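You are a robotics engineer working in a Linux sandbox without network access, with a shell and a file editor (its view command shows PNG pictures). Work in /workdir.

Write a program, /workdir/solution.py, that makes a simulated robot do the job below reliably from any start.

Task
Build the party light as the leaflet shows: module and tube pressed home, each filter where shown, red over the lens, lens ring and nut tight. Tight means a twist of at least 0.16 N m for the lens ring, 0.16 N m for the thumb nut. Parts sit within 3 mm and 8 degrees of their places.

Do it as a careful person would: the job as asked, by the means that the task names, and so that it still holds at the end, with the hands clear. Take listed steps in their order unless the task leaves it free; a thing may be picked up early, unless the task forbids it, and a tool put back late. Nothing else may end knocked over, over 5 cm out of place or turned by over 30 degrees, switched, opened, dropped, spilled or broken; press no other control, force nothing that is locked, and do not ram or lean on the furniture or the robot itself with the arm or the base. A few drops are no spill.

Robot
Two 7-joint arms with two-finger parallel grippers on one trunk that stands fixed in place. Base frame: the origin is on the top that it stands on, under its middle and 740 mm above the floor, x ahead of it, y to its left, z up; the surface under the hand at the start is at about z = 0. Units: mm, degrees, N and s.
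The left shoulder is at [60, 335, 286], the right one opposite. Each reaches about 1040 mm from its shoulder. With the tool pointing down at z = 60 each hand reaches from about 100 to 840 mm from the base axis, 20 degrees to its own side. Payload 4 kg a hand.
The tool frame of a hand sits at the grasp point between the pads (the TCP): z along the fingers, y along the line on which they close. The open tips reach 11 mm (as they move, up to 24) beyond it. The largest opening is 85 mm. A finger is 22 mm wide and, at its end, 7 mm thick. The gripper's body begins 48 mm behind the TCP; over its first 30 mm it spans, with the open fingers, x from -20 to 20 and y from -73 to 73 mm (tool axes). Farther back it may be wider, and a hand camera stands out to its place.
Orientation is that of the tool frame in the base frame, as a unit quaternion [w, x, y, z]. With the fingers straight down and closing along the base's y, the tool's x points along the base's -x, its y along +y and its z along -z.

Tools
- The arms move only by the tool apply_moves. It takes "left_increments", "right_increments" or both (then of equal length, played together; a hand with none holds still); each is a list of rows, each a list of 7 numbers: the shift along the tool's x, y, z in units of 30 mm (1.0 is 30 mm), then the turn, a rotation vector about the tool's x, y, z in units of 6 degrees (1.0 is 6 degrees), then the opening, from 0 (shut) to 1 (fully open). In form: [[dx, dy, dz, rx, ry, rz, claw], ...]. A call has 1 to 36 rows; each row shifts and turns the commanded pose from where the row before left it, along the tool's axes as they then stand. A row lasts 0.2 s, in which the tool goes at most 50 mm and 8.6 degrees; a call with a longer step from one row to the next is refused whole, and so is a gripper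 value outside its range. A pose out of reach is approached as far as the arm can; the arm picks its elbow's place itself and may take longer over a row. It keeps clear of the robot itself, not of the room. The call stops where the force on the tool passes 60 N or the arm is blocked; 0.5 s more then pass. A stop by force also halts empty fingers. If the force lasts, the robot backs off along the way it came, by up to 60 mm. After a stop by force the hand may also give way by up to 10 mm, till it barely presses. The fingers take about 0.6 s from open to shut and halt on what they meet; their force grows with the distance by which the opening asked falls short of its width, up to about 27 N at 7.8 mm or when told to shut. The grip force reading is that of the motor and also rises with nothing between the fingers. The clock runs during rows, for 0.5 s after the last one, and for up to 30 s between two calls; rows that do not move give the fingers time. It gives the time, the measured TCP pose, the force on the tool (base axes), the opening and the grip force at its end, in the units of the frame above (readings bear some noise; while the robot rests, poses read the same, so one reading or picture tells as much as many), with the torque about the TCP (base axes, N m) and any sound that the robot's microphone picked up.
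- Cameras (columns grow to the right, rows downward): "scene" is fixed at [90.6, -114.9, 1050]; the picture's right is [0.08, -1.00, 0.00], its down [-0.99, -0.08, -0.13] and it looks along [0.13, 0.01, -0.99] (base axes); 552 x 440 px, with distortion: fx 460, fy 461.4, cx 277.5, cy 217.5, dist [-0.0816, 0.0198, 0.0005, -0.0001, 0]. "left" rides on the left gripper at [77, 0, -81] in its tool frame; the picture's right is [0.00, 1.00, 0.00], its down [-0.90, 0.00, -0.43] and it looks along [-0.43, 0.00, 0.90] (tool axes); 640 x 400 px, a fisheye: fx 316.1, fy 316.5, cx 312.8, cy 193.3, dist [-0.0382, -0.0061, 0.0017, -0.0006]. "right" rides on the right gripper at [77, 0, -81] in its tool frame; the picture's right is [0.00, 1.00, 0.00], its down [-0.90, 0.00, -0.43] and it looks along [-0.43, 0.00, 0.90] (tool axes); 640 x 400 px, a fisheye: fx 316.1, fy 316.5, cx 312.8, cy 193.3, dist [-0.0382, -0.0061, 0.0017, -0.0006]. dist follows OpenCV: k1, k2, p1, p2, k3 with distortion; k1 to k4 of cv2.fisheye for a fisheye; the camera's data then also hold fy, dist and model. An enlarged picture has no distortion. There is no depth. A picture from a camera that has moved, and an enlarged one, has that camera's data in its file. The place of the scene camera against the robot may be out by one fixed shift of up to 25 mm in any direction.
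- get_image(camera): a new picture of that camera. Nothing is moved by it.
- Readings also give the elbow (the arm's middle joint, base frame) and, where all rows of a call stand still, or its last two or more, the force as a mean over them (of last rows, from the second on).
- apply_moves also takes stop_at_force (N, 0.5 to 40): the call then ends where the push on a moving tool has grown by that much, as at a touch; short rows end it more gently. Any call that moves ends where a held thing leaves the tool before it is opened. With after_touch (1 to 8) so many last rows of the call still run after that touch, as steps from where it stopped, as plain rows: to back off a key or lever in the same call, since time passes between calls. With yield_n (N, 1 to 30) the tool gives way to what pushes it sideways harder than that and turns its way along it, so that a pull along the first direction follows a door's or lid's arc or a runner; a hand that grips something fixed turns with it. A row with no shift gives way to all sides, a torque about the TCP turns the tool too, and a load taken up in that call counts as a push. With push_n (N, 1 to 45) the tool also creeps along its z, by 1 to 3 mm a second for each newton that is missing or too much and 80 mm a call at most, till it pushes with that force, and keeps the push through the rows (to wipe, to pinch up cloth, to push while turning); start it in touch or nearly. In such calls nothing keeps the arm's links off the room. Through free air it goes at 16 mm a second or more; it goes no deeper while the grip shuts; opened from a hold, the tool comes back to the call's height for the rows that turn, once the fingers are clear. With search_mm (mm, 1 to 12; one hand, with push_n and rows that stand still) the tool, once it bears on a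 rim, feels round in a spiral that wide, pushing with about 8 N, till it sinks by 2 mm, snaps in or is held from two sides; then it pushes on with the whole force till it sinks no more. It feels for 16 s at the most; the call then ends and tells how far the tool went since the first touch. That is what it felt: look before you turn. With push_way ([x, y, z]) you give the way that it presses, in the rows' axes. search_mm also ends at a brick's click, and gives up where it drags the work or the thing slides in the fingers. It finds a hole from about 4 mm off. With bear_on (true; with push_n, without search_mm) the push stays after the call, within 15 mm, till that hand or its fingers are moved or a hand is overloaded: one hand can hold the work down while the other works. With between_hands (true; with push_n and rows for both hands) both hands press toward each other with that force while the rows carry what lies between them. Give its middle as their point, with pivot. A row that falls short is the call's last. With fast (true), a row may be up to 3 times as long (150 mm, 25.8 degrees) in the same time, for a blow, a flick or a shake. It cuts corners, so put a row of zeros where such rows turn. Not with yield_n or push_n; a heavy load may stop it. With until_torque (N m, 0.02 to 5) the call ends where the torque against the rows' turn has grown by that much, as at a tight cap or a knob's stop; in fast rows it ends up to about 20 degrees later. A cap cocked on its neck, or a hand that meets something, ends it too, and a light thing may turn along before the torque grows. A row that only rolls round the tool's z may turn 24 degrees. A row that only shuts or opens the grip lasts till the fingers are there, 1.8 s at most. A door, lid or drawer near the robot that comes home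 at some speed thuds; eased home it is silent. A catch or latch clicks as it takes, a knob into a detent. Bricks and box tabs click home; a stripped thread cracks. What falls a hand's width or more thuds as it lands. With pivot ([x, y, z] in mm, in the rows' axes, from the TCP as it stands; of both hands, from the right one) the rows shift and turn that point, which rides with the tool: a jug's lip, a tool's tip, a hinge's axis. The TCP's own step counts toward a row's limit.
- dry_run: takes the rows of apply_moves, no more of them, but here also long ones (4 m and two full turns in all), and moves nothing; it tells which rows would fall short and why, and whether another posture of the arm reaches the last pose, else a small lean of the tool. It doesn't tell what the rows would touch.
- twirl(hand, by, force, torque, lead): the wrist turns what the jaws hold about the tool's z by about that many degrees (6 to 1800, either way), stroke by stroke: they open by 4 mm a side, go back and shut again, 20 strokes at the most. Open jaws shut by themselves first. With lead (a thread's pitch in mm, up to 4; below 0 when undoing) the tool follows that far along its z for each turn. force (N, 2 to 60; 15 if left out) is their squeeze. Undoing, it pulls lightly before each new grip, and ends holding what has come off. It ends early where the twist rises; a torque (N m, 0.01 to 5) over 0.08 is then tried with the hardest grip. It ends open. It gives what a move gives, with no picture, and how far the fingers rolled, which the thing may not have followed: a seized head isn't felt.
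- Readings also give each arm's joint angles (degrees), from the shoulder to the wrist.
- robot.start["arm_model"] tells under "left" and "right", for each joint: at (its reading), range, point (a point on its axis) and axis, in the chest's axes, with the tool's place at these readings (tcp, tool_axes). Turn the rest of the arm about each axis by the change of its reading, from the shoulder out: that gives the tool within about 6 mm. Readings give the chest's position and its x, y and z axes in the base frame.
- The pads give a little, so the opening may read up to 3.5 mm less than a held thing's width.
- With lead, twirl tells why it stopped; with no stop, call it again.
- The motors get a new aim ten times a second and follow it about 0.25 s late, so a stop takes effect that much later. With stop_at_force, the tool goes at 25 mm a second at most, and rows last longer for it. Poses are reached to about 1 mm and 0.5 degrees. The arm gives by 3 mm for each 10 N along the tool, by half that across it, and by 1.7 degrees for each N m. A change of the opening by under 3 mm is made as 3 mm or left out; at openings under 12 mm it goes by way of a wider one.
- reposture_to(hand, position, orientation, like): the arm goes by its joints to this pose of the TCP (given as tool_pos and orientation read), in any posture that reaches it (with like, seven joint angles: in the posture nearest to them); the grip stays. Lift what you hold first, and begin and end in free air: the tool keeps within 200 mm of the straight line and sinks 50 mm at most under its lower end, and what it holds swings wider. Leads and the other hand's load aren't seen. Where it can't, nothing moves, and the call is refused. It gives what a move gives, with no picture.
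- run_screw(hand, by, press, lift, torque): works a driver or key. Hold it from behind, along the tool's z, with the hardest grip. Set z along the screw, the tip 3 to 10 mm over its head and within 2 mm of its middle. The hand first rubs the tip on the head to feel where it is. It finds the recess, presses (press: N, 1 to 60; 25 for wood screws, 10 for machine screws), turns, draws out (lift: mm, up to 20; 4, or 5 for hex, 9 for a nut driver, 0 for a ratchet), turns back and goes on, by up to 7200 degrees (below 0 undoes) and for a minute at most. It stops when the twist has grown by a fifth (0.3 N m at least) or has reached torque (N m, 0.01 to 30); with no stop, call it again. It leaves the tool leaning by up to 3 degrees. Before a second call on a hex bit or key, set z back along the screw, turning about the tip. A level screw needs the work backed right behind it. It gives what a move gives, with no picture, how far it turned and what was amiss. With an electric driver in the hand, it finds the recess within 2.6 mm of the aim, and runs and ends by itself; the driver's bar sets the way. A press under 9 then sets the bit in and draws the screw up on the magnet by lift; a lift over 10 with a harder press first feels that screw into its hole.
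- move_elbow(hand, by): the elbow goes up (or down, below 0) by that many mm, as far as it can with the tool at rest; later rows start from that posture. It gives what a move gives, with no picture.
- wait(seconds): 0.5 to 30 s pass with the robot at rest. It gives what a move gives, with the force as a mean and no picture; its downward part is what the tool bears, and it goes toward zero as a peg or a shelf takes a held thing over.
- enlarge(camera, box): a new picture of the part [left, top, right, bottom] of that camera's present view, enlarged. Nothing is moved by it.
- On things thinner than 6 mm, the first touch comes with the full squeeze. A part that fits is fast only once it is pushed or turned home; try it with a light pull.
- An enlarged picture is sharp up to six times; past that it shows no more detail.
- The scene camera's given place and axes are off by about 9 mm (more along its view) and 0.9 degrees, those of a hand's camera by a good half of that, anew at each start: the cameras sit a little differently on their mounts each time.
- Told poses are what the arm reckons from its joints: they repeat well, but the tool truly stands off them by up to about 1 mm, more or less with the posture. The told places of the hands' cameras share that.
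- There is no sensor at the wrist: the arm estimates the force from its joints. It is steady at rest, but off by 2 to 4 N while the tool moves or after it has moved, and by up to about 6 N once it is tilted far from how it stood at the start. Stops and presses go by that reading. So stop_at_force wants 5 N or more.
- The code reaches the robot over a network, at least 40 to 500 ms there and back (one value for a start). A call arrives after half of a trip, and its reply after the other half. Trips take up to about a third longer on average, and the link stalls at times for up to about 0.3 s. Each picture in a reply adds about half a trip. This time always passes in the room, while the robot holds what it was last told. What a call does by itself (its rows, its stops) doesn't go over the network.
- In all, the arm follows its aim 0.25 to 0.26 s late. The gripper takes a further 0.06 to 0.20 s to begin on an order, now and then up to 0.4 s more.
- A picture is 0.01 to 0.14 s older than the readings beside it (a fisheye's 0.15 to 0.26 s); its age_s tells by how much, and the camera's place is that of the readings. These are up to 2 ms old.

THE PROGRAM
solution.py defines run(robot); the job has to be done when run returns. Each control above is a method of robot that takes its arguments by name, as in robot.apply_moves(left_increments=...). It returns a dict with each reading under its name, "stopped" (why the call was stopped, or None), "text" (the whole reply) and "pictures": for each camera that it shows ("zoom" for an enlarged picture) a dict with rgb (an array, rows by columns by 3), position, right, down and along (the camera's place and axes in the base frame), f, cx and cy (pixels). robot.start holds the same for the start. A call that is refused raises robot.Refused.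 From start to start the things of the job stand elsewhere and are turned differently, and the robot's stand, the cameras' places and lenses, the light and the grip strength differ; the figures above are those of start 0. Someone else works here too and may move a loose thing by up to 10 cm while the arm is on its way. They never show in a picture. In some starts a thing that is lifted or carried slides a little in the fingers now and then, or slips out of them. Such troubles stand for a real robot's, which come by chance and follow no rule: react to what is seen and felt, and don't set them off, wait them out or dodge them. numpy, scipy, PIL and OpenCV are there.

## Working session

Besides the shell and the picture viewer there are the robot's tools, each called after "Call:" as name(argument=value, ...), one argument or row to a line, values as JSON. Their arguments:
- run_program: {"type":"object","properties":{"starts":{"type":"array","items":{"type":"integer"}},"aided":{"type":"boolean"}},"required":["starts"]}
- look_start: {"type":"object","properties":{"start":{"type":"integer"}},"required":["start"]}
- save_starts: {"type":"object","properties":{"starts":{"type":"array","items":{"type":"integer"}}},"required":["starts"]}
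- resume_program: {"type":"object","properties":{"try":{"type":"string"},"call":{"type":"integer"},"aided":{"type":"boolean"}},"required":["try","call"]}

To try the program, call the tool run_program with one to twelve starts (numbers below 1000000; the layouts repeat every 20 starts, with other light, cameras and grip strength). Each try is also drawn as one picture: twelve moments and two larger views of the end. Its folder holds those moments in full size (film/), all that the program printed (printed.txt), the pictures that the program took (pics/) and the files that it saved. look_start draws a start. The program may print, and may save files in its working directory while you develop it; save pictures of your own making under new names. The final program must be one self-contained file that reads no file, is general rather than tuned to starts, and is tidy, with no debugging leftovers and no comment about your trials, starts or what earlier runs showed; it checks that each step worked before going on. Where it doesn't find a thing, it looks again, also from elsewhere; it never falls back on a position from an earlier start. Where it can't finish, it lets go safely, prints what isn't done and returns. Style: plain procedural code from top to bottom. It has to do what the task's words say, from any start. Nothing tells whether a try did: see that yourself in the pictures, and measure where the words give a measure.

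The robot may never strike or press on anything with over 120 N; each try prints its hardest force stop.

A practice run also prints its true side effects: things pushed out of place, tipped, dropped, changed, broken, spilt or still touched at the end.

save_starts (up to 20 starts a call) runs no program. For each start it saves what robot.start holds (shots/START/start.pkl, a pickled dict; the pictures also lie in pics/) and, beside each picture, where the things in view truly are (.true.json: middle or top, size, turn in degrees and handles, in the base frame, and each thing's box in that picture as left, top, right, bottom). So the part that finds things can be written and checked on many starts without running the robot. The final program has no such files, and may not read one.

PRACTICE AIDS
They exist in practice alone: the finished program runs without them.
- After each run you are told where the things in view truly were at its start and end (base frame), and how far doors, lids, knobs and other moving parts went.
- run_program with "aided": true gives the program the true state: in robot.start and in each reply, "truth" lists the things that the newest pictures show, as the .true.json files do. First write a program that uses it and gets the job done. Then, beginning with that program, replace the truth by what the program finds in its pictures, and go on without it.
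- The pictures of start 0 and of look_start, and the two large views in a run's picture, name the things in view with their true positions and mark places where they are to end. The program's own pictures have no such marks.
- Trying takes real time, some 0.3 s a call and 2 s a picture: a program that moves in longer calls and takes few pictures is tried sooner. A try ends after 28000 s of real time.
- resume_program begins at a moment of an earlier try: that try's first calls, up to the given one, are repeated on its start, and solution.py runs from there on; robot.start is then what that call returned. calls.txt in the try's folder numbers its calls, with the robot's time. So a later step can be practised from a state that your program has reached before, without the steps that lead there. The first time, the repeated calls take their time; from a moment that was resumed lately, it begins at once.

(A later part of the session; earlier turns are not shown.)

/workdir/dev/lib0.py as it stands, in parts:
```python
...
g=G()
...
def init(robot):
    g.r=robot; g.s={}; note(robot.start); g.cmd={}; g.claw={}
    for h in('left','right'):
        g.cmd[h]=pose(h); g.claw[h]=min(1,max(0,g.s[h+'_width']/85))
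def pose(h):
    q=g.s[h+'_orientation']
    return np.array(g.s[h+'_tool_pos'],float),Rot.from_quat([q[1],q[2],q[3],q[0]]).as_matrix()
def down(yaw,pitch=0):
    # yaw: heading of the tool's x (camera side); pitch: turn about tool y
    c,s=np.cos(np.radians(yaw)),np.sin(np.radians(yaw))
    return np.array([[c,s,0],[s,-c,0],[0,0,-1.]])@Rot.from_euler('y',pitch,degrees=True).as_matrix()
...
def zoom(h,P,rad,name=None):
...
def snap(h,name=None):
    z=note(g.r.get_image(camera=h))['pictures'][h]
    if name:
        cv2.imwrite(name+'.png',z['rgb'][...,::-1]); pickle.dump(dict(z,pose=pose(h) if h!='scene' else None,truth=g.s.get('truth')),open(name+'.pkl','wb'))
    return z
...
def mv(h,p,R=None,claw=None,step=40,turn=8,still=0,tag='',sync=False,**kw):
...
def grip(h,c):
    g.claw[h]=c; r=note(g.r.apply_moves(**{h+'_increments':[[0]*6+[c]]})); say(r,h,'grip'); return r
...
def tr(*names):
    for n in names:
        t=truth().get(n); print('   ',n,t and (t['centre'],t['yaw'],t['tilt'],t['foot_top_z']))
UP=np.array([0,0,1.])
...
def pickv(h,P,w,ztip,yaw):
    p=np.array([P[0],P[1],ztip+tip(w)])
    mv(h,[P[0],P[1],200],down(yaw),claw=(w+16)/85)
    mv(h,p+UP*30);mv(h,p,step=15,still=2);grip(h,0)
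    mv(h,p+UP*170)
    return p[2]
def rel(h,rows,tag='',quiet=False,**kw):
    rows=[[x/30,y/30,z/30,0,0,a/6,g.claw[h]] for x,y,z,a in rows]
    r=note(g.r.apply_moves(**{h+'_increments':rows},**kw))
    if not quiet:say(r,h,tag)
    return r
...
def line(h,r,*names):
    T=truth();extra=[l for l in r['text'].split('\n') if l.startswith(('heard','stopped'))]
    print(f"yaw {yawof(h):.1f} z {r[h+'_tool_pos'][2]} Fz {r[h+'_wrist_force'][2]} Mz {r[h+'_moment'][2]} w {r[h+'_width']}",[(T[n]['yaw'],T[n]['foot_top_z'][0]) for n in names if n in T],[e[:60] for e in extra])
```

View /workdir/pics/a.png

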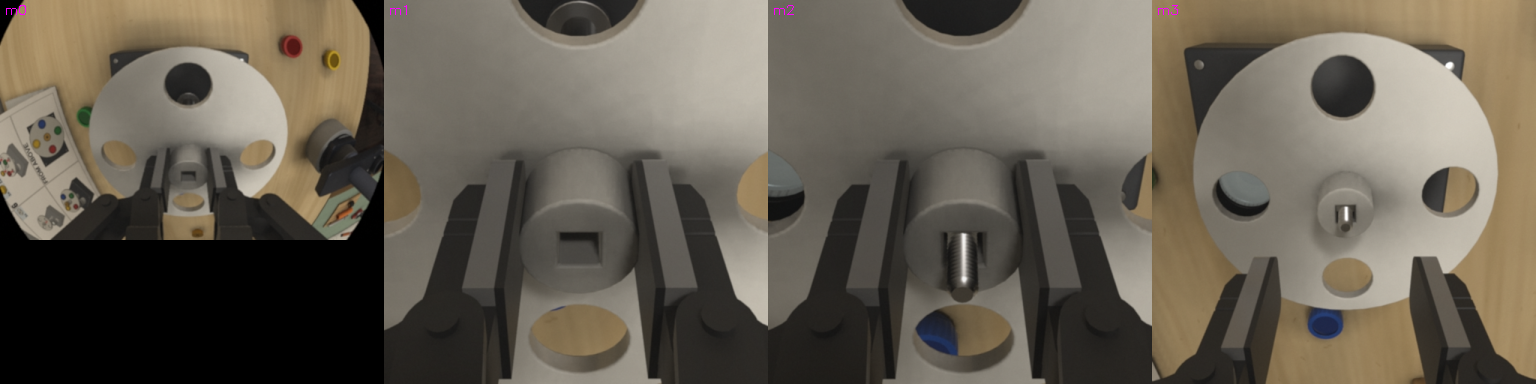

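```bash
cd /workdir && ls && ls dev runs && cat dev/lib0.py
```

```text
dev
pics
runs
shots
solution.py
start0
dev:
e1.py
grid.py
leaf.py
lib0.py
meas.py
mont.py

runs:
002_start14
003_start7
004_start2
005_start2
006_start2
007_start7
008_start7
009_start7
010_start7
011_start7
012_start7
013_start7
014_start7
015_start7
016_start7
import numpy as np, json, time, pickle, cv2
from scipy.spatial.transform import Rotation as Rot
np.set_printoptions(precision=2,suppress=True,linewidth=200)
class G: pass
g=G()
def note(r):
    for k,v in r.items():
        if k not in('pictures',): g.s[k]=v
    return r
def init(robot):
    g.r=robot; g.s={}; note(robot.start); g.cmd={}; g.claw={}
    for h in('left','right'):
        g.cmd[h]=pose(h); g.claw[h]=min(1,max(0,g.s[h+'_width']/85))
def pose(h):
    q=g.s[h+'_orientation']
    return np.array(g.s[h+'_tool_pos'],float),Rot.from_quat([q[1],q[2],q[3],q[0]]).as_matrix()
def down(yaw,pitch=0):
    # yaw: heading of the tool's x (camera side); pitch: turn about tool y
    c,s=np.cos(np.radians(yaw)),np.sin(np.radians(yaw))
    return np.array([[c,s,0],[s,-c,0],[0,0,-1.]])@Rot.from_euler('y',pitch,degrees=True).as_matrix()
def rows_to(p0,R0,p,R,claw,step=40,turn=8):
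    rv=Rot.from_matrix(R0.T@R).as_rotvec()
    n=max(1,int(np.ceil(max(np.linalg.norm(p-p0)/step,np.degrees(np.linalg.norm(rv))/turn))))
    out=[]
    for i in range(n):
        Ri=R0@Rot.from_rotvec(rv*i/n).as_matrix()
        out.append([*(Ri.T@(p-p0)/n/30),*(np.degrees(rv)/n/6),claw])
    return [[float(x) for x in r] for r in out]
def move(h,p,R=None,claw=None,step=40,turn=8,still=0,verbose=True,**kw):
    p0,R0=pose(h); p=np.array(p,float)
    if R is None:R=R0
    if claw is not None:g.claw[h]=claw
    rows=rows_to(p0,R0,p,R,g.claw[h],step,turn)+[[0]*6+[g.claw[h]]]*still
    for i in range(0,len(rows),36):
        t=time.time()
        r=note(g.r.apply_moves(**{h+'_increments':rows[i:i+36]},**kw))
        if r['stopped']:break
    p1,R1=pose(h)
    if verbose:print('move',h,p,'err',p1-p,np.degrees(Rot.from_matrix(R.T@R1).as_rotvec()),'F',r[h+'_wrist_force'],'M',r[h+'_moment'],'w',r[h+'_width'],r[h+'_gripper_force'],'stop',r['stopped'],list(r['pictures']),'t',r['time'],round(time.time()-t,1))
    return r
def truth(name=None):
    T={t['name']:t for t in g.s['truth']}
    return T if name is None else T[name]
def project(c,P):
    d=np.atleast_2d(P)-c['position']
    x,y,z=d@c['right'],d@c['down'],d@c['along']
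    k=c.get('dist')
    if c.get('model')=='fisheye':
        r=np.hypot(x,y)+1e-9;th=np.arctan2(r,z)
        s=th*(1+k[0]*th**2+k[1]*th**4+k[2]*th**6+k[3]*th**8)/r
        u,v=x*s,y*s
    else:
        u,v=x/z,y/z
        if k is not None:
            r2=u*u+v*v;s=1+k[0]*r2+k[1]*r2**2+k[4]*r2**3
            u,v=u*s+2*k[2]*u*v+k[3]*(r2+2*u*u),v*s+k[2]*(r2+2*v*v)+2*k[3]*u*v
    return np.c_[c['f']*u+c['cx'],c.get('fy',c['f'])*v+c['cy']]
def handcam(h):
    p,R=pose(h); c=dict(f=316.1,fy=316.5,cx=312.8,cy=193.3,dist=[-0.0382,-0.0061,0.0017,-0.0006],model='fisheye',rgb=np.zeros((400,640)))
    c['position']=p+R@[77,0,-81];c['right']=R[:,1];c['down']=R@[-.9025,0,-.4307];c['along']=R@[-.4307,0,.9025]
    return c
def zoom(h,P,rad,name=None):
    c=handcam(h) if h!='scene' else g.r.start['pictures']['scene']
    u,v=project(c,P)[0]; w=c['f']*rad/np.linalg.norm(P-c['position'])
    H,W=c['rgb'].shape[:2]
    box=[max(0,u-w*W/H),max(0,v-w),min(W,u+w*W/H),min(H,v+w)]
    r=note(g.r.enlarge(camera=h,box=[int(round(b)) for b in box]))
    z=r['pictures']['zoom']
    if name:
        cv2.imwrite(name+'.png',z['rgb'][...,::-1]); pickle.dump(dict(z,pose=pose(h) if h!='scene' else None,truth=g.s.get('truth')),open(name+'.pkl','wb'))
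    return z
def snap(h,name=None):
    z=note(g.r.get_image(camera=h))['pictures'][h]
    if name:
        cv2.imwrite(name+'.png',z['rgb'][...,::-1]); pickle.dump(dict(z,pose=pose(h) if h!='scene' else None,truth=g.s.get('truth')),open(name+'.pkl','wb'))
    return z
def view(h,P,yaw,pitch=0,dist=170):
    R=down(yaw,pitch)
    p=np.array(P,float)-R@[-.4307,0,.9025]*dist-R@[77,0,-81]
    return move(h,p,R)
def tip(w): return -32.6+np.sqrt(57.15**2-(w/2-4.9)**2)
def say(r,h,tag=''):
    extra=[l for l in r['text'].split('\n') if not l.startswith(('stopped in','left_','right_','chest','time','left joints','right joints'))]
    print(tag,np.array(r[h+'_tool_pos']),'F',r[h+'_wrist_force'],'M',r[h+'_moment'],'w',r[h+'_width'],r[h+'_gripper_force'],'t',r['time'],r['stopped'],extra)
def mv(h,p,R=None,claw=None,step=40,turn=8,still=0,tag='',sync=False,**kw):
    if sync:g.cmd[h]=pose(h)
    p0,R0=g.cmd[h]; p=np.array(p,float)
    if R is None:R=R0
    if claw is not None:g.claw[h]=claw
    rows=rows_to(p0,R0,p,R,g.claw[h],step,turn)+[[0]*6+[g.claw[h]]]*still
    for i in range(0,len(rows),36):
        r=note(g.r.apply_moves(**{h+'_increments':rows[i:i+36]},**kw))
        if r['stopped']:break
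    p1,R1=pose(h); g.cmd[h]=(p,R)
    e=np.degrees(Rot.from_matrix(R.T@R1).as_rotvec())
    if r['stopped'] or kw.get('push_n') or np.linalg.norm(p1-p)>4 or np.linalg.norm(e)>2:g.cmd[h]=(p1,R if np.linalg.norm(e)<2 else R1)
    say(r,h,f'{tag} err {p1-p} {e}')
    return r
def grip(h,c):
    g.claw[h]=c; r=note(g.r.apply_moves(**{h+'_increments':[[0]*6+[c]]})); say(r,h,'grip'); return r
def still(h,n,tag='',**kw):
    r=note(g.r.apply_moves(**{h+'_increments':[[0]*6+[g.claw[h]]]*n},**kw)); say(r,h,tag)
    if kw.get('push_n'): g.cmd[h]=(pose(h)[0],g.cmd[h][1])
    return r
def hs(x,z):
    H=truth('party light housing');a=np.radians(H['yaw'])
    return np.array([H['centre'][0]+x*np.cos(a),H['centre'][1]+x*np.sin(a),z])
def tr(*names):
    for n in names:
        t=truth().get(n); print('   ',n,t and (t['centre'],t['yaw'],t['tilt'],t['foot_top_z']))
UP=np.array([0,0,1.])
def posture(h,p,R):
    sg=1 if h=='left' else -1
    w=p-309.5*R[:,2]-np.array([60,330*sg,286]); phi=np.arctan2(w[1],w[0]); d=np.linalg.norm(w)
    a,b=420.8,314.4
    q4=np.pi-np.arccos(np.clip((a*a+b*b-d*d)/(2*a*b),-1,1))
    q2=np.arctan2(np.hypot(w[0],w[1]),w[2])-np.arccos(np.clip((a*a+d*d-b*b)/(2*a*d),-1,1))
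    out=np.array([np.cos(phi),np.sin(phi),0]);ey=np.cross(UP,out)
    f=out*np.sin(q2+q4)+UP*np.cos(q2+q4); z=R[:,2]
    n=np.cross(f,z);n/=np.linalg.norm(n)
    ang=lambda u,v,ax:np.arctan2(np.cross(u,v)@ax,u@v)
    return np.degrees([-sg*phi,q2,0,q4,sg*ang(ey,n,f),np.arccos(f@z),sg*ang(n,-R[:,1],z)])
def quat(R):
    q=Rot.from_matrix(R).as_quat();return [float(q[3]),*map(float,q[:3])]
def repost(h,p,R):
    p=np.array(p,float)
    r=note(g.r.reposture_to(hand=h,position=list(map(float,p)),orientation=quat(R),like=list(map(float,posture(h,p,R)))));g.cmd[h]=(p,R);say(r,h,'repost')
def qq(h):
    print('     q',np.array(g.s[h+'_joint angles']),'model',posture(h,*pose(h)))
def pickv(h,P,w,ztip,yaw):
    p=np.array([P[0],P[1],ztip+tip(w)])
    mv(h,[P[0],P[1],200],down(yaw),claw=(w+16)/85)
    mv(h,p+UP*30);mv(h,p,step=15,still=2);grip(h,0)
    mv(h,p+UP*170)
    return p[2]
def rel(h,rows,tag='',quiet=False,**kw):
    rows=[[x/30,y/30,z/30,0,0,a/6,g.claw[h]] for x,y,z,a in rows]
    r=note(g.r.apply_moves(**{h+'_increments':rows},**kw))
    if not quiet:say(r,h,tag)
    return r
def yawof(h):
    R=pose(h)[1];return np.degrees(np.arctan2(R[1,0],R[0,0]))
def line(h,r,*names):
    T=truth();extra=[l for l in r['text'].split('\n') if l.startswith(('heard','stopped'))]
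    print(f"yaw {yawof(h):.1f} z {r[h+'_tool_pos'][2]} Fz {r[h+'_wrist_force'][2]} Mz {r[h+'_moment'][2]} w {r[h+'_width']}",[(T[n]['yaw'],T[n]['foot_top_z'][0]) for n in names if n in T],[e[:60] for e in extra])
```

```bash
cd /workdir && cat dev/e1.py; tail -30 runs/016_start7/calls.txt
```

```text
def run(robot):
    init(robot);g.claw['left']=0
    h='left';grip(h,0.65);rel(h,[(0,0,-30,0)]*4);mv(h,[330,-100,250],down(-20),sync=True)
    repost(h,[330,-100,250],down(-20));qq(h);mv('right',[200,-600,330],down(0))
    W=np.array(truth('filter wheel')['centre'])
    zg=pickv(h,W,24,8,-84)
    S=hs(12,0);print(S)
    R=down(-97)
    mv(h,S+UP*(zg+170),R)
    mv(h,S+UP*(zg+138),still=3);snap(h,'m0');zoom(h,pose(h)[0]-UP*20,25,'m1');tr('filter wheel')
    for k in range(4):
        r=mv(h,S+UP*(zg+85),step=3,stop_at_force=6,tag='touch');print('z',pose(h)[0][2]-zg);tr('filter wheel')
        if pose(h)[0][2]-zg<98:break
        still(h,5,'search',push_n=8,search_mm=3);print('z',pose(h)[0][2]-zg);tr('filter wheel');break
    zoom(h,pose(h)[0]-UP*20,25,'m2')
    for k in range(4):
        r=rel(h,[(0,0,0,2),(0,0,0,0),(0,0,0,0)],quiet=True);line(h,r,'filter wheel','party light housing')
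    r=rel(h,[(0,0,0,-8),(0,0,0,0),(0,0,0,0)],quiet=True);line(h,r,'filter wheel','party light housing')
    grip(h,0.5);rel(h,[(0,0,-30,0)]*2+[(0,0,0,0)]*2);zoom(h,S+UP*110,50,'m3');tr('filter wheel','party light housing')
165 230.8 s apply_moves
166 231.8 s apply_moves
167 232.7 s apply_moves
168 233.5 s apply_moves
169 234.3 s apply_moves
170 235.2 s apply_moves
171 236.2 s apply_moves
172 237.7 s apply_moves
173 239.9 s apply_moves
174 244.4 s reposture_to
175 247.4 s apply_moves
176 249.9 s apply_moves
177 251.4 s apply_moves
178 252.9 s apply_moves
179 254.1 s apply_moves
180 255.8 s apply_moves
181 257.6 s apply_moves
182 259.0 s apply_moves
183 259.2 s get_image
184 259.4 s enlarge
185 263.5 s apply_moves
186 263.7 s enlarge
187 265.0 s apply_moves
188 266.2 s apply_moves
189 267.5 s apply_moves
190 268.7 s apply_moves
191 269.9 s apply_moves
192 271.0 s apply_moves
193 272.6 s apply_moves
194 272.8 s enlarge
```

View /workdir/start0/pics/000_scene.png

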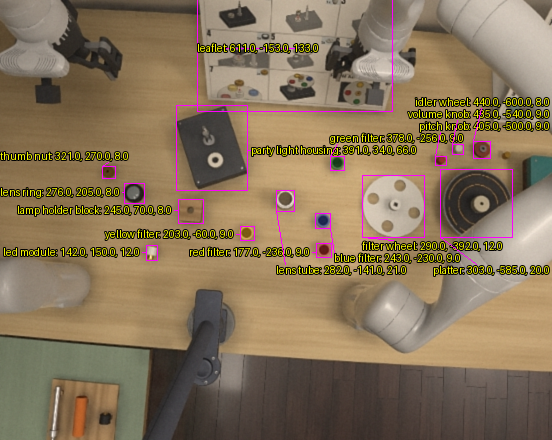

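```bash
cd /workdir && ls runs/016_start7 runs/016_start7/pics | head -60; cat dev/mont.py; python3 -c "
import json
d=json.load(open('shots/7/pics/000_scene.true.json'))
for t in d['things']: print(t)
print([k for k in d])
"
```

```text
runs/016_start7:
calls.txt
film
film.png
m0.pkl
m0.png
m1.pkl
m1.png
m2.pkl
m2.png
m3.pkl
m3.png
pics
printed.txt
solution.py

runs/016_start7/pics:
223_left.json
223_left.png
224_zoom.json
224_zoom.png
227_zoom.json
227_zoom.png
235_zoom.json
235_zoom.png
import sys,cv2,numpy as np,os
out,cols=sys.argv[1],int(sys.argv[2]); sc=float(os.environ.get('S',1))
ims=[]
for f in sys.argv[3:]:
    im=cv2.imread(f)
    if sc!=1: im=cv2.resize(im,None,fx=sc,fy=sc,interpolation=cv2.INTER_AREA if sc<1 else cv2.INTER_CUBIC)
    cv2.putText(im,os.path.basename(f)[:-4] if not os.environ.get('L') else f[5:-4],(4,14),0,0.45,(255,0,255),1); ims.append(im)
H=max(i.shape[0] for i in ims);W=max(i.shape[1] for i in ims)
rows=(len(ims)+cols-1)//cols
M=np.zeros((rows*H,cols*W,3),np.uint8)
for k,i in enumerate(ims): M[k//cols*H:k//cols*H+i.shape[0],k%cols*W:k%cols*W+i.shape[1]]=i
cv2.imwrite(out,M)
{'name': 'party light housing', 'centre': [268.0, -124.0, 66.0], 'size': [160.0, 120.0, 132.0], 'yaw': 173.0, 'tilt': 0, 'foot_top_z': [0.0, 132.0], 'box': [241, 194, 327, 282]}
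{'name': 'filter wheel', 'centre': [269.0, -292.0, 12.0], 'size': [144.0, 144.0, 24.0], 'yaw': -174.0, 'tilt': 0, 'foot_top_z': [0.0, 24.0], 'handles': [[269.0, -292.0, 16.0]], 'box': [307, 171, 368, 225]}
{'name': 'red filter', 'centre': [109.0, -179.0, 9.0], 'size': [32.0, 32.0, 17.0], 'yaw': 155.0, 'tilt': 0, 'foot_top_z': [0.0, 17.0], 'box': [344, 267, 359, 283]}
{'name': 'green filter', 'centre': [417.0, -108.0, 9.0], 'size': [32.0, 32.0, 17.0], 'yaw': 158.0, 'tilt': 0, 'foot_top_z': [0.0, 17.0], 'box': [229, 191, 244, 206]}
{'name': 'blue filter', 'centre': [294.0, 47.0, 9.0], 'size': [32.0, 32.0, 17.0], 'yaw': -80.0, 'tilt': 0, 'foot_top_z': [0.0, 17.0], 'box': [208, 270, 223, 285]}
{'name': 'yellow filter', 'centre': [25.0, -161.0, 9.0], 'size': [32.0, 32.0, 17.0], 'yaw': 132.0, 'tilt': 0, 'foot_top_z': [0.0, 17.0], 'box': [366, 301, 382, 317]}
{'name': 'led module', 'centre': [401.0, 203.0, 12.0], 'size': [23.0, 23.0, 28.0], 'yaw': -60.0, 'tilt': 90, 'foot_top_z': [0.0, 23.0], 'box': [119, 280, 134, 292]}
{'name': 'lens tube', 'centre': [330.0, 306.0, 21.0], 'size': [40.0, 40.0, 42.0], 'yaw': -112.0, 'tilt': 0, 'foot_top_z': [0.0, 42.0], 'box': [90, 331, 115, 355]}
{'name': 'lens ring', 'centre': [211.0, 22.0, 8.0], 'size': [44.0, 44.0, 16.0], 'yaw': -95.0, 'tilt': 0, 'foot_top_z': [0.0, 16.0], 'box': [238, 289, 260, 310]}
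{'name': 'thumb nut', 'centre': [275.0, 234.0, 8.0], 'size': [28.0, 28.0, 16.0], 'yaw': -126.0, 'tilt': 0, 'foot_top_z': [0.0, 16.0], 'box': [141, 334, 156, 349]}
{'name': 'leaflet', 'centre': [565.0, 48.0, 133.0], 'size': [420.0, 193.0, 265.0], 'yaw': -90.0, 'tilt': 0, 'foot_top_z': [0.0, 265.0], 'box': [8, 57, 242, 281]}
{'name': 'lamp holder block', 'centre': [195.0, 170.0, 8.0], 'size': [50.0, 50.0, 16.0], 'yaw': -90.0, 'tilt': 0, 'foot_top_z': [0.0, 16.0], 'box': [180, 334, 215, 369]}
{'name': 'pitch knob', 'centre': [355.0, -400.0, 9.0], 'size': [19.0, 19.0, 18.0], 'yaw': -90.0, 'tilt': 0, 'foot_top_z': [0.0, 18.0], 'box': [341, 143, 349, 153]}
{'name': 'volume knob', 'centre': [385.0, -440.0, 9.0], 'size': [19.0, 19.0, 18.0], 'yaw': -90.0, 'tilt': 0, 'foot_top_z': [0.0, 18.0], 'box': [344, 127, 352, 137]}
['time_s', 'things']
```

```bash
cd /workdir && cat > dev/e2.py <<'EOF'
def run(robot):
    init(robot);h='left';g.claw[h]=0.5
    mv(h,pose(h)[0]+UP*60,sync=True)
    H=np.array([269,-124.]);a=np.radians(173)
    def hs(x,y,z): return np.array([257-12*np.cos(a)+x*np.cos(a)-y*np.sin(a),-122.5-12*np.sin(a)+x*np.sin(a)+y*np.cos(a),z])
    # blue
    mv(h,[294,47,250],down(-60))
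    zg=pickv(h,[294,47],32,9,-60);tr('blue filter')
    T=hs(62,0,0)
    R=down(-97)
    mv(h,T+UP*(zg+150),R)
    mv(h,T+UP*(zg+112),still=3);snap(h,'m0');zoom(h,pose(h)[0]-UP*25,35,'m1');tr('blue filter','filter wheel')
    r=mv(h,T+UP*(zg+85),step=3,stop_at_force=6,tag='touch');print('z',pose(h)[0][2]-zg);tr('blue filter')
    zoom(h,pose(h)[0]-UP*25,35,'m2')
    for k in range(3):
        r=rel(h,[(0,0,1.5,0),(0,0,0,0),(0,0,0,0)]);tr('blue filter','filter wheel')
    r=rel(h,[(0,0,-5,0),(0,0,0,0),(0,0,0,0)]);tr('blue filter','filter wheel')
    grip(h,0.55);rel(h,[(0,0,-30,0)]*2+[(0,0,0,0)]*2);zoom(h,T+UP*105,40,'m3');tr('blue filter','filter wheel')
    # nut
    mv(h,[275,100,250],down(-60),sync=True)
    zg=pickv(h,[275,234],28,4,-60);tr('thumb nut')
    S=hs(12,0,0)
    mv(h,S+UP*(zg+170),down(-40))
    mv(h,S+UP*(zg+138),still=3);zoom(h,pose(h)[0]-UP*25,35,'n1');tr('thumb nut')
    r=mv(h,S+UP*(zg+115),step=3,stop_at_force=6,tag='touch');print('z',pose(h)[0][2]-zg,zg);tr('thumb nut')
    zoom(h,pose(h)[0]-UP*25,35,'n2')
EOF
cat dev/lib0.py dev/e2.py > solution.py
```

```text
(no output)
```

Call:
resume_program(
  try="016_start7",
  call=194,
  aided=true,
)

```text
start 7: the program ran to its end; ended at 318 s after 31 calls; force stops 0; side effects: light base is still touched; picture: runs/017_start7/film.png
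truly, at the start (base frame, mm): party light housing middle [268.0, -124.0, 66.0], turned 173.0 degrees; filter wheel middle [269.0, -292.0, 12.0], turned -174.0 degrees; red filter middle [109.0, -179.0, 9.0], turned 155.0 degrees; green filter middle [417.0, -108.0, 9.0], turned 158.0 degrees; blue filter middle [294.0, 47.0, 9.0], turned -80.0 degrees; yellow filter middle [25.0, -161.0, 9.0], turned 132.0 degrees; led module middle [401.0, 203.0, 12.0], turned -60.0 degrees; lens tube middle [330.0, 306.0, 21.0], turned -112.0 degrees; lens ring middle [211.0, 22.0, 8.0], turned -95.0 degrees; thumb nut middle [275.0, 234.0, 8.0], turned -126.0 degrees; leaflet middle [565.0, 48.0, 133.0], turned -90.0 degrees; lamp holder block middle [195.0, 170.0, 8.0], turned -90.0 degrees; pitch knob middle [355.0, -400.0, 9.0], turned -90.0 degrees; volume knob middle [385.0, -440.0, 9.0], turned -90.0 degrees
truly, at the end (base frame, mm): party light housing middle [269.0, -124.0, 66.0], turned 173.0 degrees; filter wheel middle [257.0, -122.0, 109.0], turned 173.0 degrees; red filter middle [109.0, -179.0, 9.0], turned 155.0 degrees; green filter middle [417.0, -108.0, 9.0], turned 158.0 degrees; blue filter middle [208.0, -117.0, 106.0], turned -117.0 degrees; yellow filter middle [25.0, -161.0, 9.0], turned 132.0 degrees; led module middle [306.0, -129.0, 55.0], turned 88.0 degrees; lens tube middle [306.0, -129.0, 61.0], turned -134.0 degrees; lens ring middle [306.0, -129.0, 82.0], turned 104.0 degrees; thumb nut middle [211.0, 250.0, 8.0], turned -124.0 degrees; pitch knob middle [355.0, -400.0, 9.0], turned -90.0 degrees; lamp holder block middle [195.0, 170.0, 8.0], turned -90.0 degrees; platter middle [253.0, -485.0, 20.0], turned -90.0 degrees; turntable plinth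 middle [270.0, -740.0, 29.0], turned -90.0 degrees; leaflet middle [567.0, 42.0, 133.0], turned -91.0 degrees; motor pulley middle [380.0, -560.0, 8.0], turned -90.0 degrees
 6.3] M [-0.18, -0.18, 0.03] w 32.0 40.2 t 293.2 None []
    blue filter ([207.0, -117.0, 104.0], -117.0, 0, [95.0, 112.0])
    filter wheel ([257.0, -122.0, 109.0], 173.0, 4, [92.0, 126.0])
 [ 207.6 -116.5  128.4] F [-0.2, 1.5, 7.8] M [-0.19, -0.21, 0.01] w 32.0 40.2 t 294.4 None []
    blue filter ([207.0, -117.0, 103.0], -117.0, 0, [95.0, 112.0])
    filter wheel ([256.0, -122.0, 109.0], 173.0, 4, [92.0, 127.0])
 [ 207.4 -115.9  129.2] F [-0.3, 0.5, 0.2] M [-0.32, -0.04, 0.0] w 32.0 39.7 t 295.7 None []
    blue filter ([207.0, -117.0, 104.0], -117.0, 0, [96.0, 113.0])
    filter wheel ([257.0, -122.0, 109.0], 173.0, 2, [94.0, 124.0])
grip [ 207.4 -115.8  129.1] F [-0.4, 0.6, 0.0] M [-0.31, -0.01, 0.0] w 47.1 0.1 t 296.7 None []
 [ 207.3 -115.8  188.9] F [1.4, 1.4, 1.7] M [-0.34, 0.38, 0.03] w 47.1 0.1 t 298.2 None []
    blue filter ([208.0, -117.0, 106.0], -117.0, 0, [97.0, 114.0])
    filter wheel ([257.0, -122.0, 109.0], 173.0, 0, [97.0, 121.0])
 err [-0.1  0.3  0.4] [-0.55  0.19 -0.25] [274.9 100.3 250.4] F [0.1, 0.9, 0.9] M [-0.33, 0.03, 0.03] w 47.1 0.0 t 300.3 None []
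 err [-0.5  0.5 -0.4] [-0.4   0.23 -0.1 ] [274.5 234.5 199.6] F [-0.4, 1.8, -0.1] M [-0.37, -0.02, 0.08] w 44.4 0.1 t 301.7 None []
 err [-1.7  -0.3  -1.12] [-0.37 -0.18  0.  ] [273.3 233.7  56.7] F [-0.8, 1.5, -0.3] M [-0.34, -0.1, 0.02] w 44.4 0.1 t 303.2 None []
 err [-0.6  -0.6  -0.12] [-0.16 -0.04  0.  ] [274.4 233.4  27.7] F [0.3, 1.1, 1.7] M [-0.29, 0.11, 0.08] w 44.4 0.1 t 306.2 None []
grip [274.5 233.4  27.8] F [0.3, 1.1, 1.7] M [-0.29, 0.1, 0.07] w 0.0 31.8 t 308.0 None []
 err [-0.5  -0.2  -0.82] [-0.04  0.16  0.  ] [274.5 233.8 197. ] F [0.0, 1.4, 1.0] M [-0.23, 0.14, -0.06] w 0.0 32.5 t 309.7 None []
    thumb nut ([211.0, 250.0, 8.0], -124.0, 0, [0.0, 16.0])
 err [0.2  0.2  0.78] [-0.29 -0.14 -0.01] [ 257.2 -122.3  198.6] F [0.7, -0.1, 0.7] M [-0.11, 0.23, 0.01] w 0.0 31.6 t 313.0 None []
 err [-0.7  -0.2  -0.02] [-0.29 -0.14 -0.01] [ 256.3 -122.7  165.8] F [1.1, 1.0, 2.7] M [-0.24, 0.26, 0.03] w 0.0 32.0 t 315.2 None []
    thumb nut ([211.0, 250.0, 8.0], -124.0, 0, [0.0, 16.0])
touch err [ 0.2  -0.5  13.28] [-0.29 -0.14 -0.01] [ 257.2 -123.   156.1] F [1.6, 1.0, 2.8] M [-0.18, 0.38, 0.01] w 0.0 31.9 t 317.4 stopped in row 6 (left hand): the force on the tool changed by as much as was asked; the commanded pose now lies on the row's line, as far along as the tool got []
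z 128.279148358076 27.820851641924015
    thumb nut ([211.0, 250.0, 8.0], -124.0, 0, [0.0, 16.0])
```

```bash
cd /workdir && head -24 runs/017_start7/printed.txt | cut -c1-260; S=0.7 python3 dev/mont.py pics/a.png 3 runs/017_start7/{m0,m1,m2,m3,n1}.png
```

```text
 err [0.3 0.5 0.3] [ 0.09  0.08 -0.  ] [ 257.5 -122.4  248.4] F [-0.7, 0.2, -0.2] M [-0.15, 0.04, -0.02] w 42.8 0.0 t 273.9 None []
 err [-0.3  0.8  0.5] [-0.08  0.31 -0.25] [293.7  47.8 250.5] F [-0.5, -0.4, -0.1] M [-0.04, 0.02, 0.02] w 42.8 0.1 t 275.5 None []
 err [-0.3  0.2  0.1] [-0.1   0.06 -0.16] [293.7  47.2 200.1] F [-0.6, 1.1, 1.2] M [-0.25, 0.0, 0.0] w 47.6 0.0 t 276.7 None []
 err [-0.4   0.    0.34] [-0.1   0.06 -0.16] [293.6  47.   62.8] F [0.5, -0.2, 0.6] M [-0.05, 0.28, 0.04] w 47.6 0.0 t 278.2 None []
 err [-0.2   0.4   0.64] [-0.14  0.21 -0.16] [293.8  47.4  33.1] F [1.6, 0.8, 0.1] M [-0.32, 0.35, 0.14] w 47.6 0.0 t 279.6 None []
grip [293.9  47.3  33.4] F [1.5, 0.9, 0.4] M [-0.32, 0.34, 0.14] w 32.0 39.6 t 281.4 None []
 err [0.1  0.3  0.54] [-0.14  0.21 -0.16] [294.1  47.3 203. ] F [0.2, 1.6, -0.8] M [-0.37, 0.22, -0.01] w 32.0 39.8 t 283.2 None []
    blue filter ([294.0, 47.0, 178.0], -79.0, 0, [170.0, 187.0])
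 err [1.03 0.61 1.14] [-0.01 -0.16  0.13] [ 208.4 -115.8  183.6] F [0.5, 0.1, 0.4] M [-0.16, 0.1, 0.05] w 32.0 39.4 t 285.6 None []
 err [-0.07  0.01  0.64] [ 0.15 -0.17  0.13] [ 207.3 -116.4  145.1] F [0.1, 0.2, 1.2] M [-0.13, 0.13, 0.14] w 32.0 39.9 t 287.8 None []
    blue filter ([207.0, -117.0, 120.0], -117.0, 0, [111.0, 129.0])
    filter wheel ([257.0, -122.0, 109.0], 174.0, 0, [97.0, 121.0])
touch err [ 0.03 -0.09 11.84] [ 0.15 -0.17  0.13] [ 207.4 -116.5  129.3] F [-0.9, 1.3, 1.7] M [-0.2, -0.12, 0.02] w 32.0 39.9 t 290.5 stopped in row 8 (left hand): the force on the tool changed by as much as was asked; the commanded pose now lies on the row's 
z 96.83831522331853
    blue filter ([207.0, -117.0, 104.0], -117.0, 0, [96.0, 113.0])
 [ 207.4 -116.6  128.9] F [-1.0, 1.7, 4.2] M [-0.21, -0.15, 0.01] w 32.0 40.0 t 292.0 None []
    blue filter ([207.0, -117.0, 104.0], -117.0, 0, [95.0, 113.0])
    filter wheel ([257.0, -122.0, 109.0], 173.0, 3, [93.0, 126.0])
 [ 207.6 -116.6  128.6] F [-1.2, 2.1, 6.3] M [-0.18, -0.18, 0.03] w 32.0 40.2 t 293.2 None []
    blue filter ([207.0, -117.0, 104.0], -117.0, 0, [95.0, 112.0])
    filter wheel ([257.0, -122.0, 109.0], 173.0, 4, [92.0, 126.0])
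 [ 207.6 -116.5  128.4] F [-0.2, 1.5, 7.8] M [-0.19, -0.21, 0.01] w 32.0 40.2 t 294.4 None []
    blue filter ([207.0, -117.0, 103.0], -117.0, 0, [95.0, 112.0])
    filter wheel ([256.0, -122.0, 109.0], 173.0, 4, [92.0, 127.0])
```

View /workdir/pics/a.png

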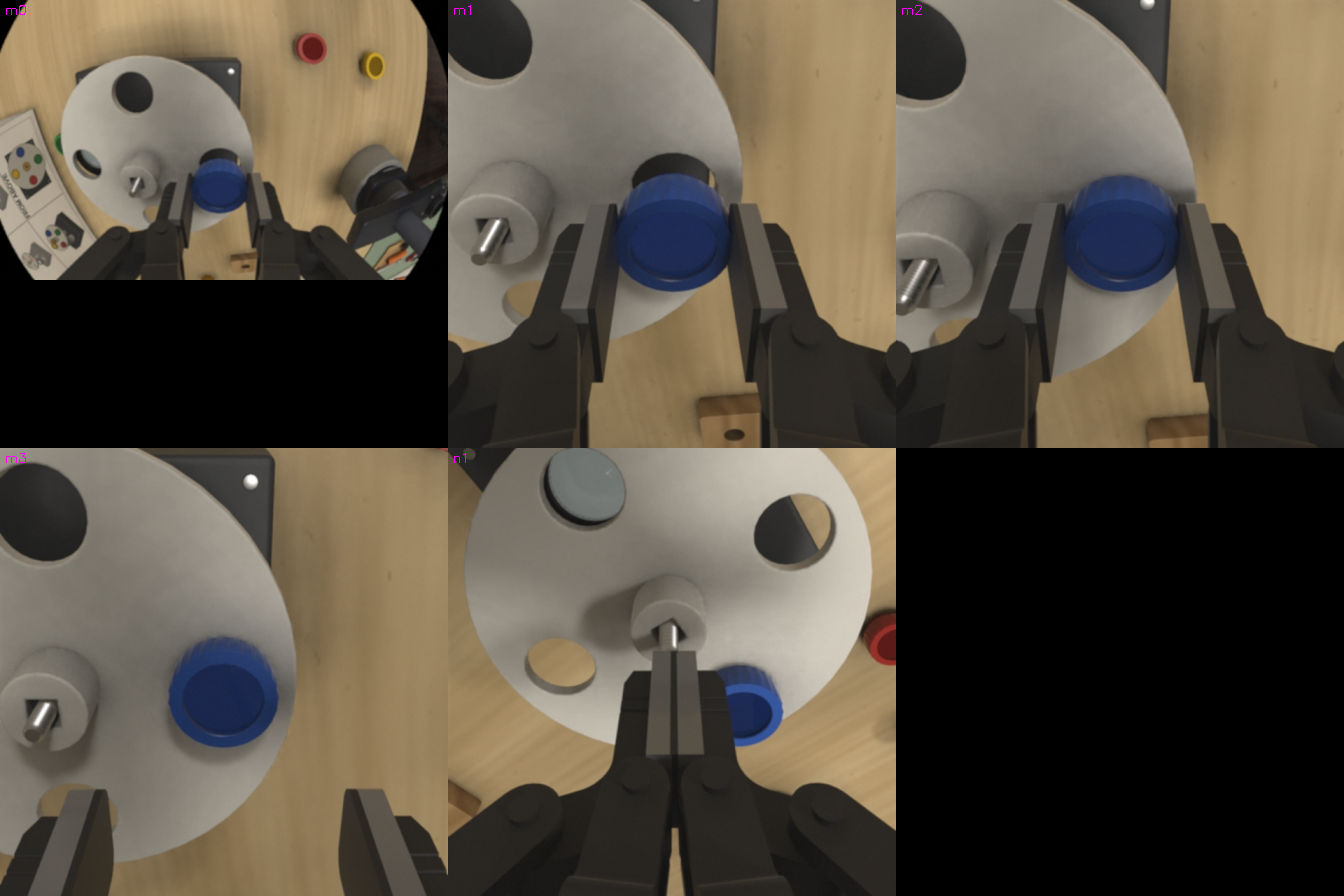

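```bash
cd /workdir && tail -3 runs/017_start7/calls.txt && cat > dev/e2.py <<'EOF'
def run(robot):
    init(robot);h='left';g.claw[h]=0.0
    mv(h,pose(h)[0]+UP*90,sync=True)
    a=np.radians(173)
    def hs(x,y,z): return np.array([257-12*np.cos(a)+x*np.cos(a)-y*np.sin(a),-122.5-12*np.sin(a)+x*np.sin(a)+y*np.cos(a),z])
    mv(h,[275,100,250],down(-60),sync=True)
    zg=pickv(h,[211,250],28,4,-60);tr('thumb nut')
    S=hs(12,0,0)
    mv(h,S+UP*(zg+170),down(-20))
    mv(h,S+UP*(zg+138),still=3);zoom(h,pose(h)[0]-UP*25,35,'n1');tr('thumb nut')
    r=mv(h,S+UP*(zg+115),step=3,stop_at_force=6,tag='touch');print('z',pose(h)[0][2]-zg,zg);tr('thumb nut')
    zoom(h,pose(h)[0]-UP*25,35,'n2')
    r=rel(h,[(0,0,1.5,0),(0,0,0,0),(0,0,0,0)]);tr('thumb nut')
    for k in range(3):
        for j in range(3):
            r=rel(h,[(0,0,0,20),(0,0,0,20),(0,0,0,0),(0,0,0,0)],quiet=True);line(h,r,'thumb nut')
        grip(h,0.45);rel(h,[(0,0,0,-20)]*6+[(0,0,0,0)],quiet=True);grip(h,0);tr('thumb nut')
EOF
cat dev/lib0.py dev/e2.py > solution.py
```

```text
223 315.3 s enlarge
224 317.4 s apply_moves
225 317.5 s enlarge
```

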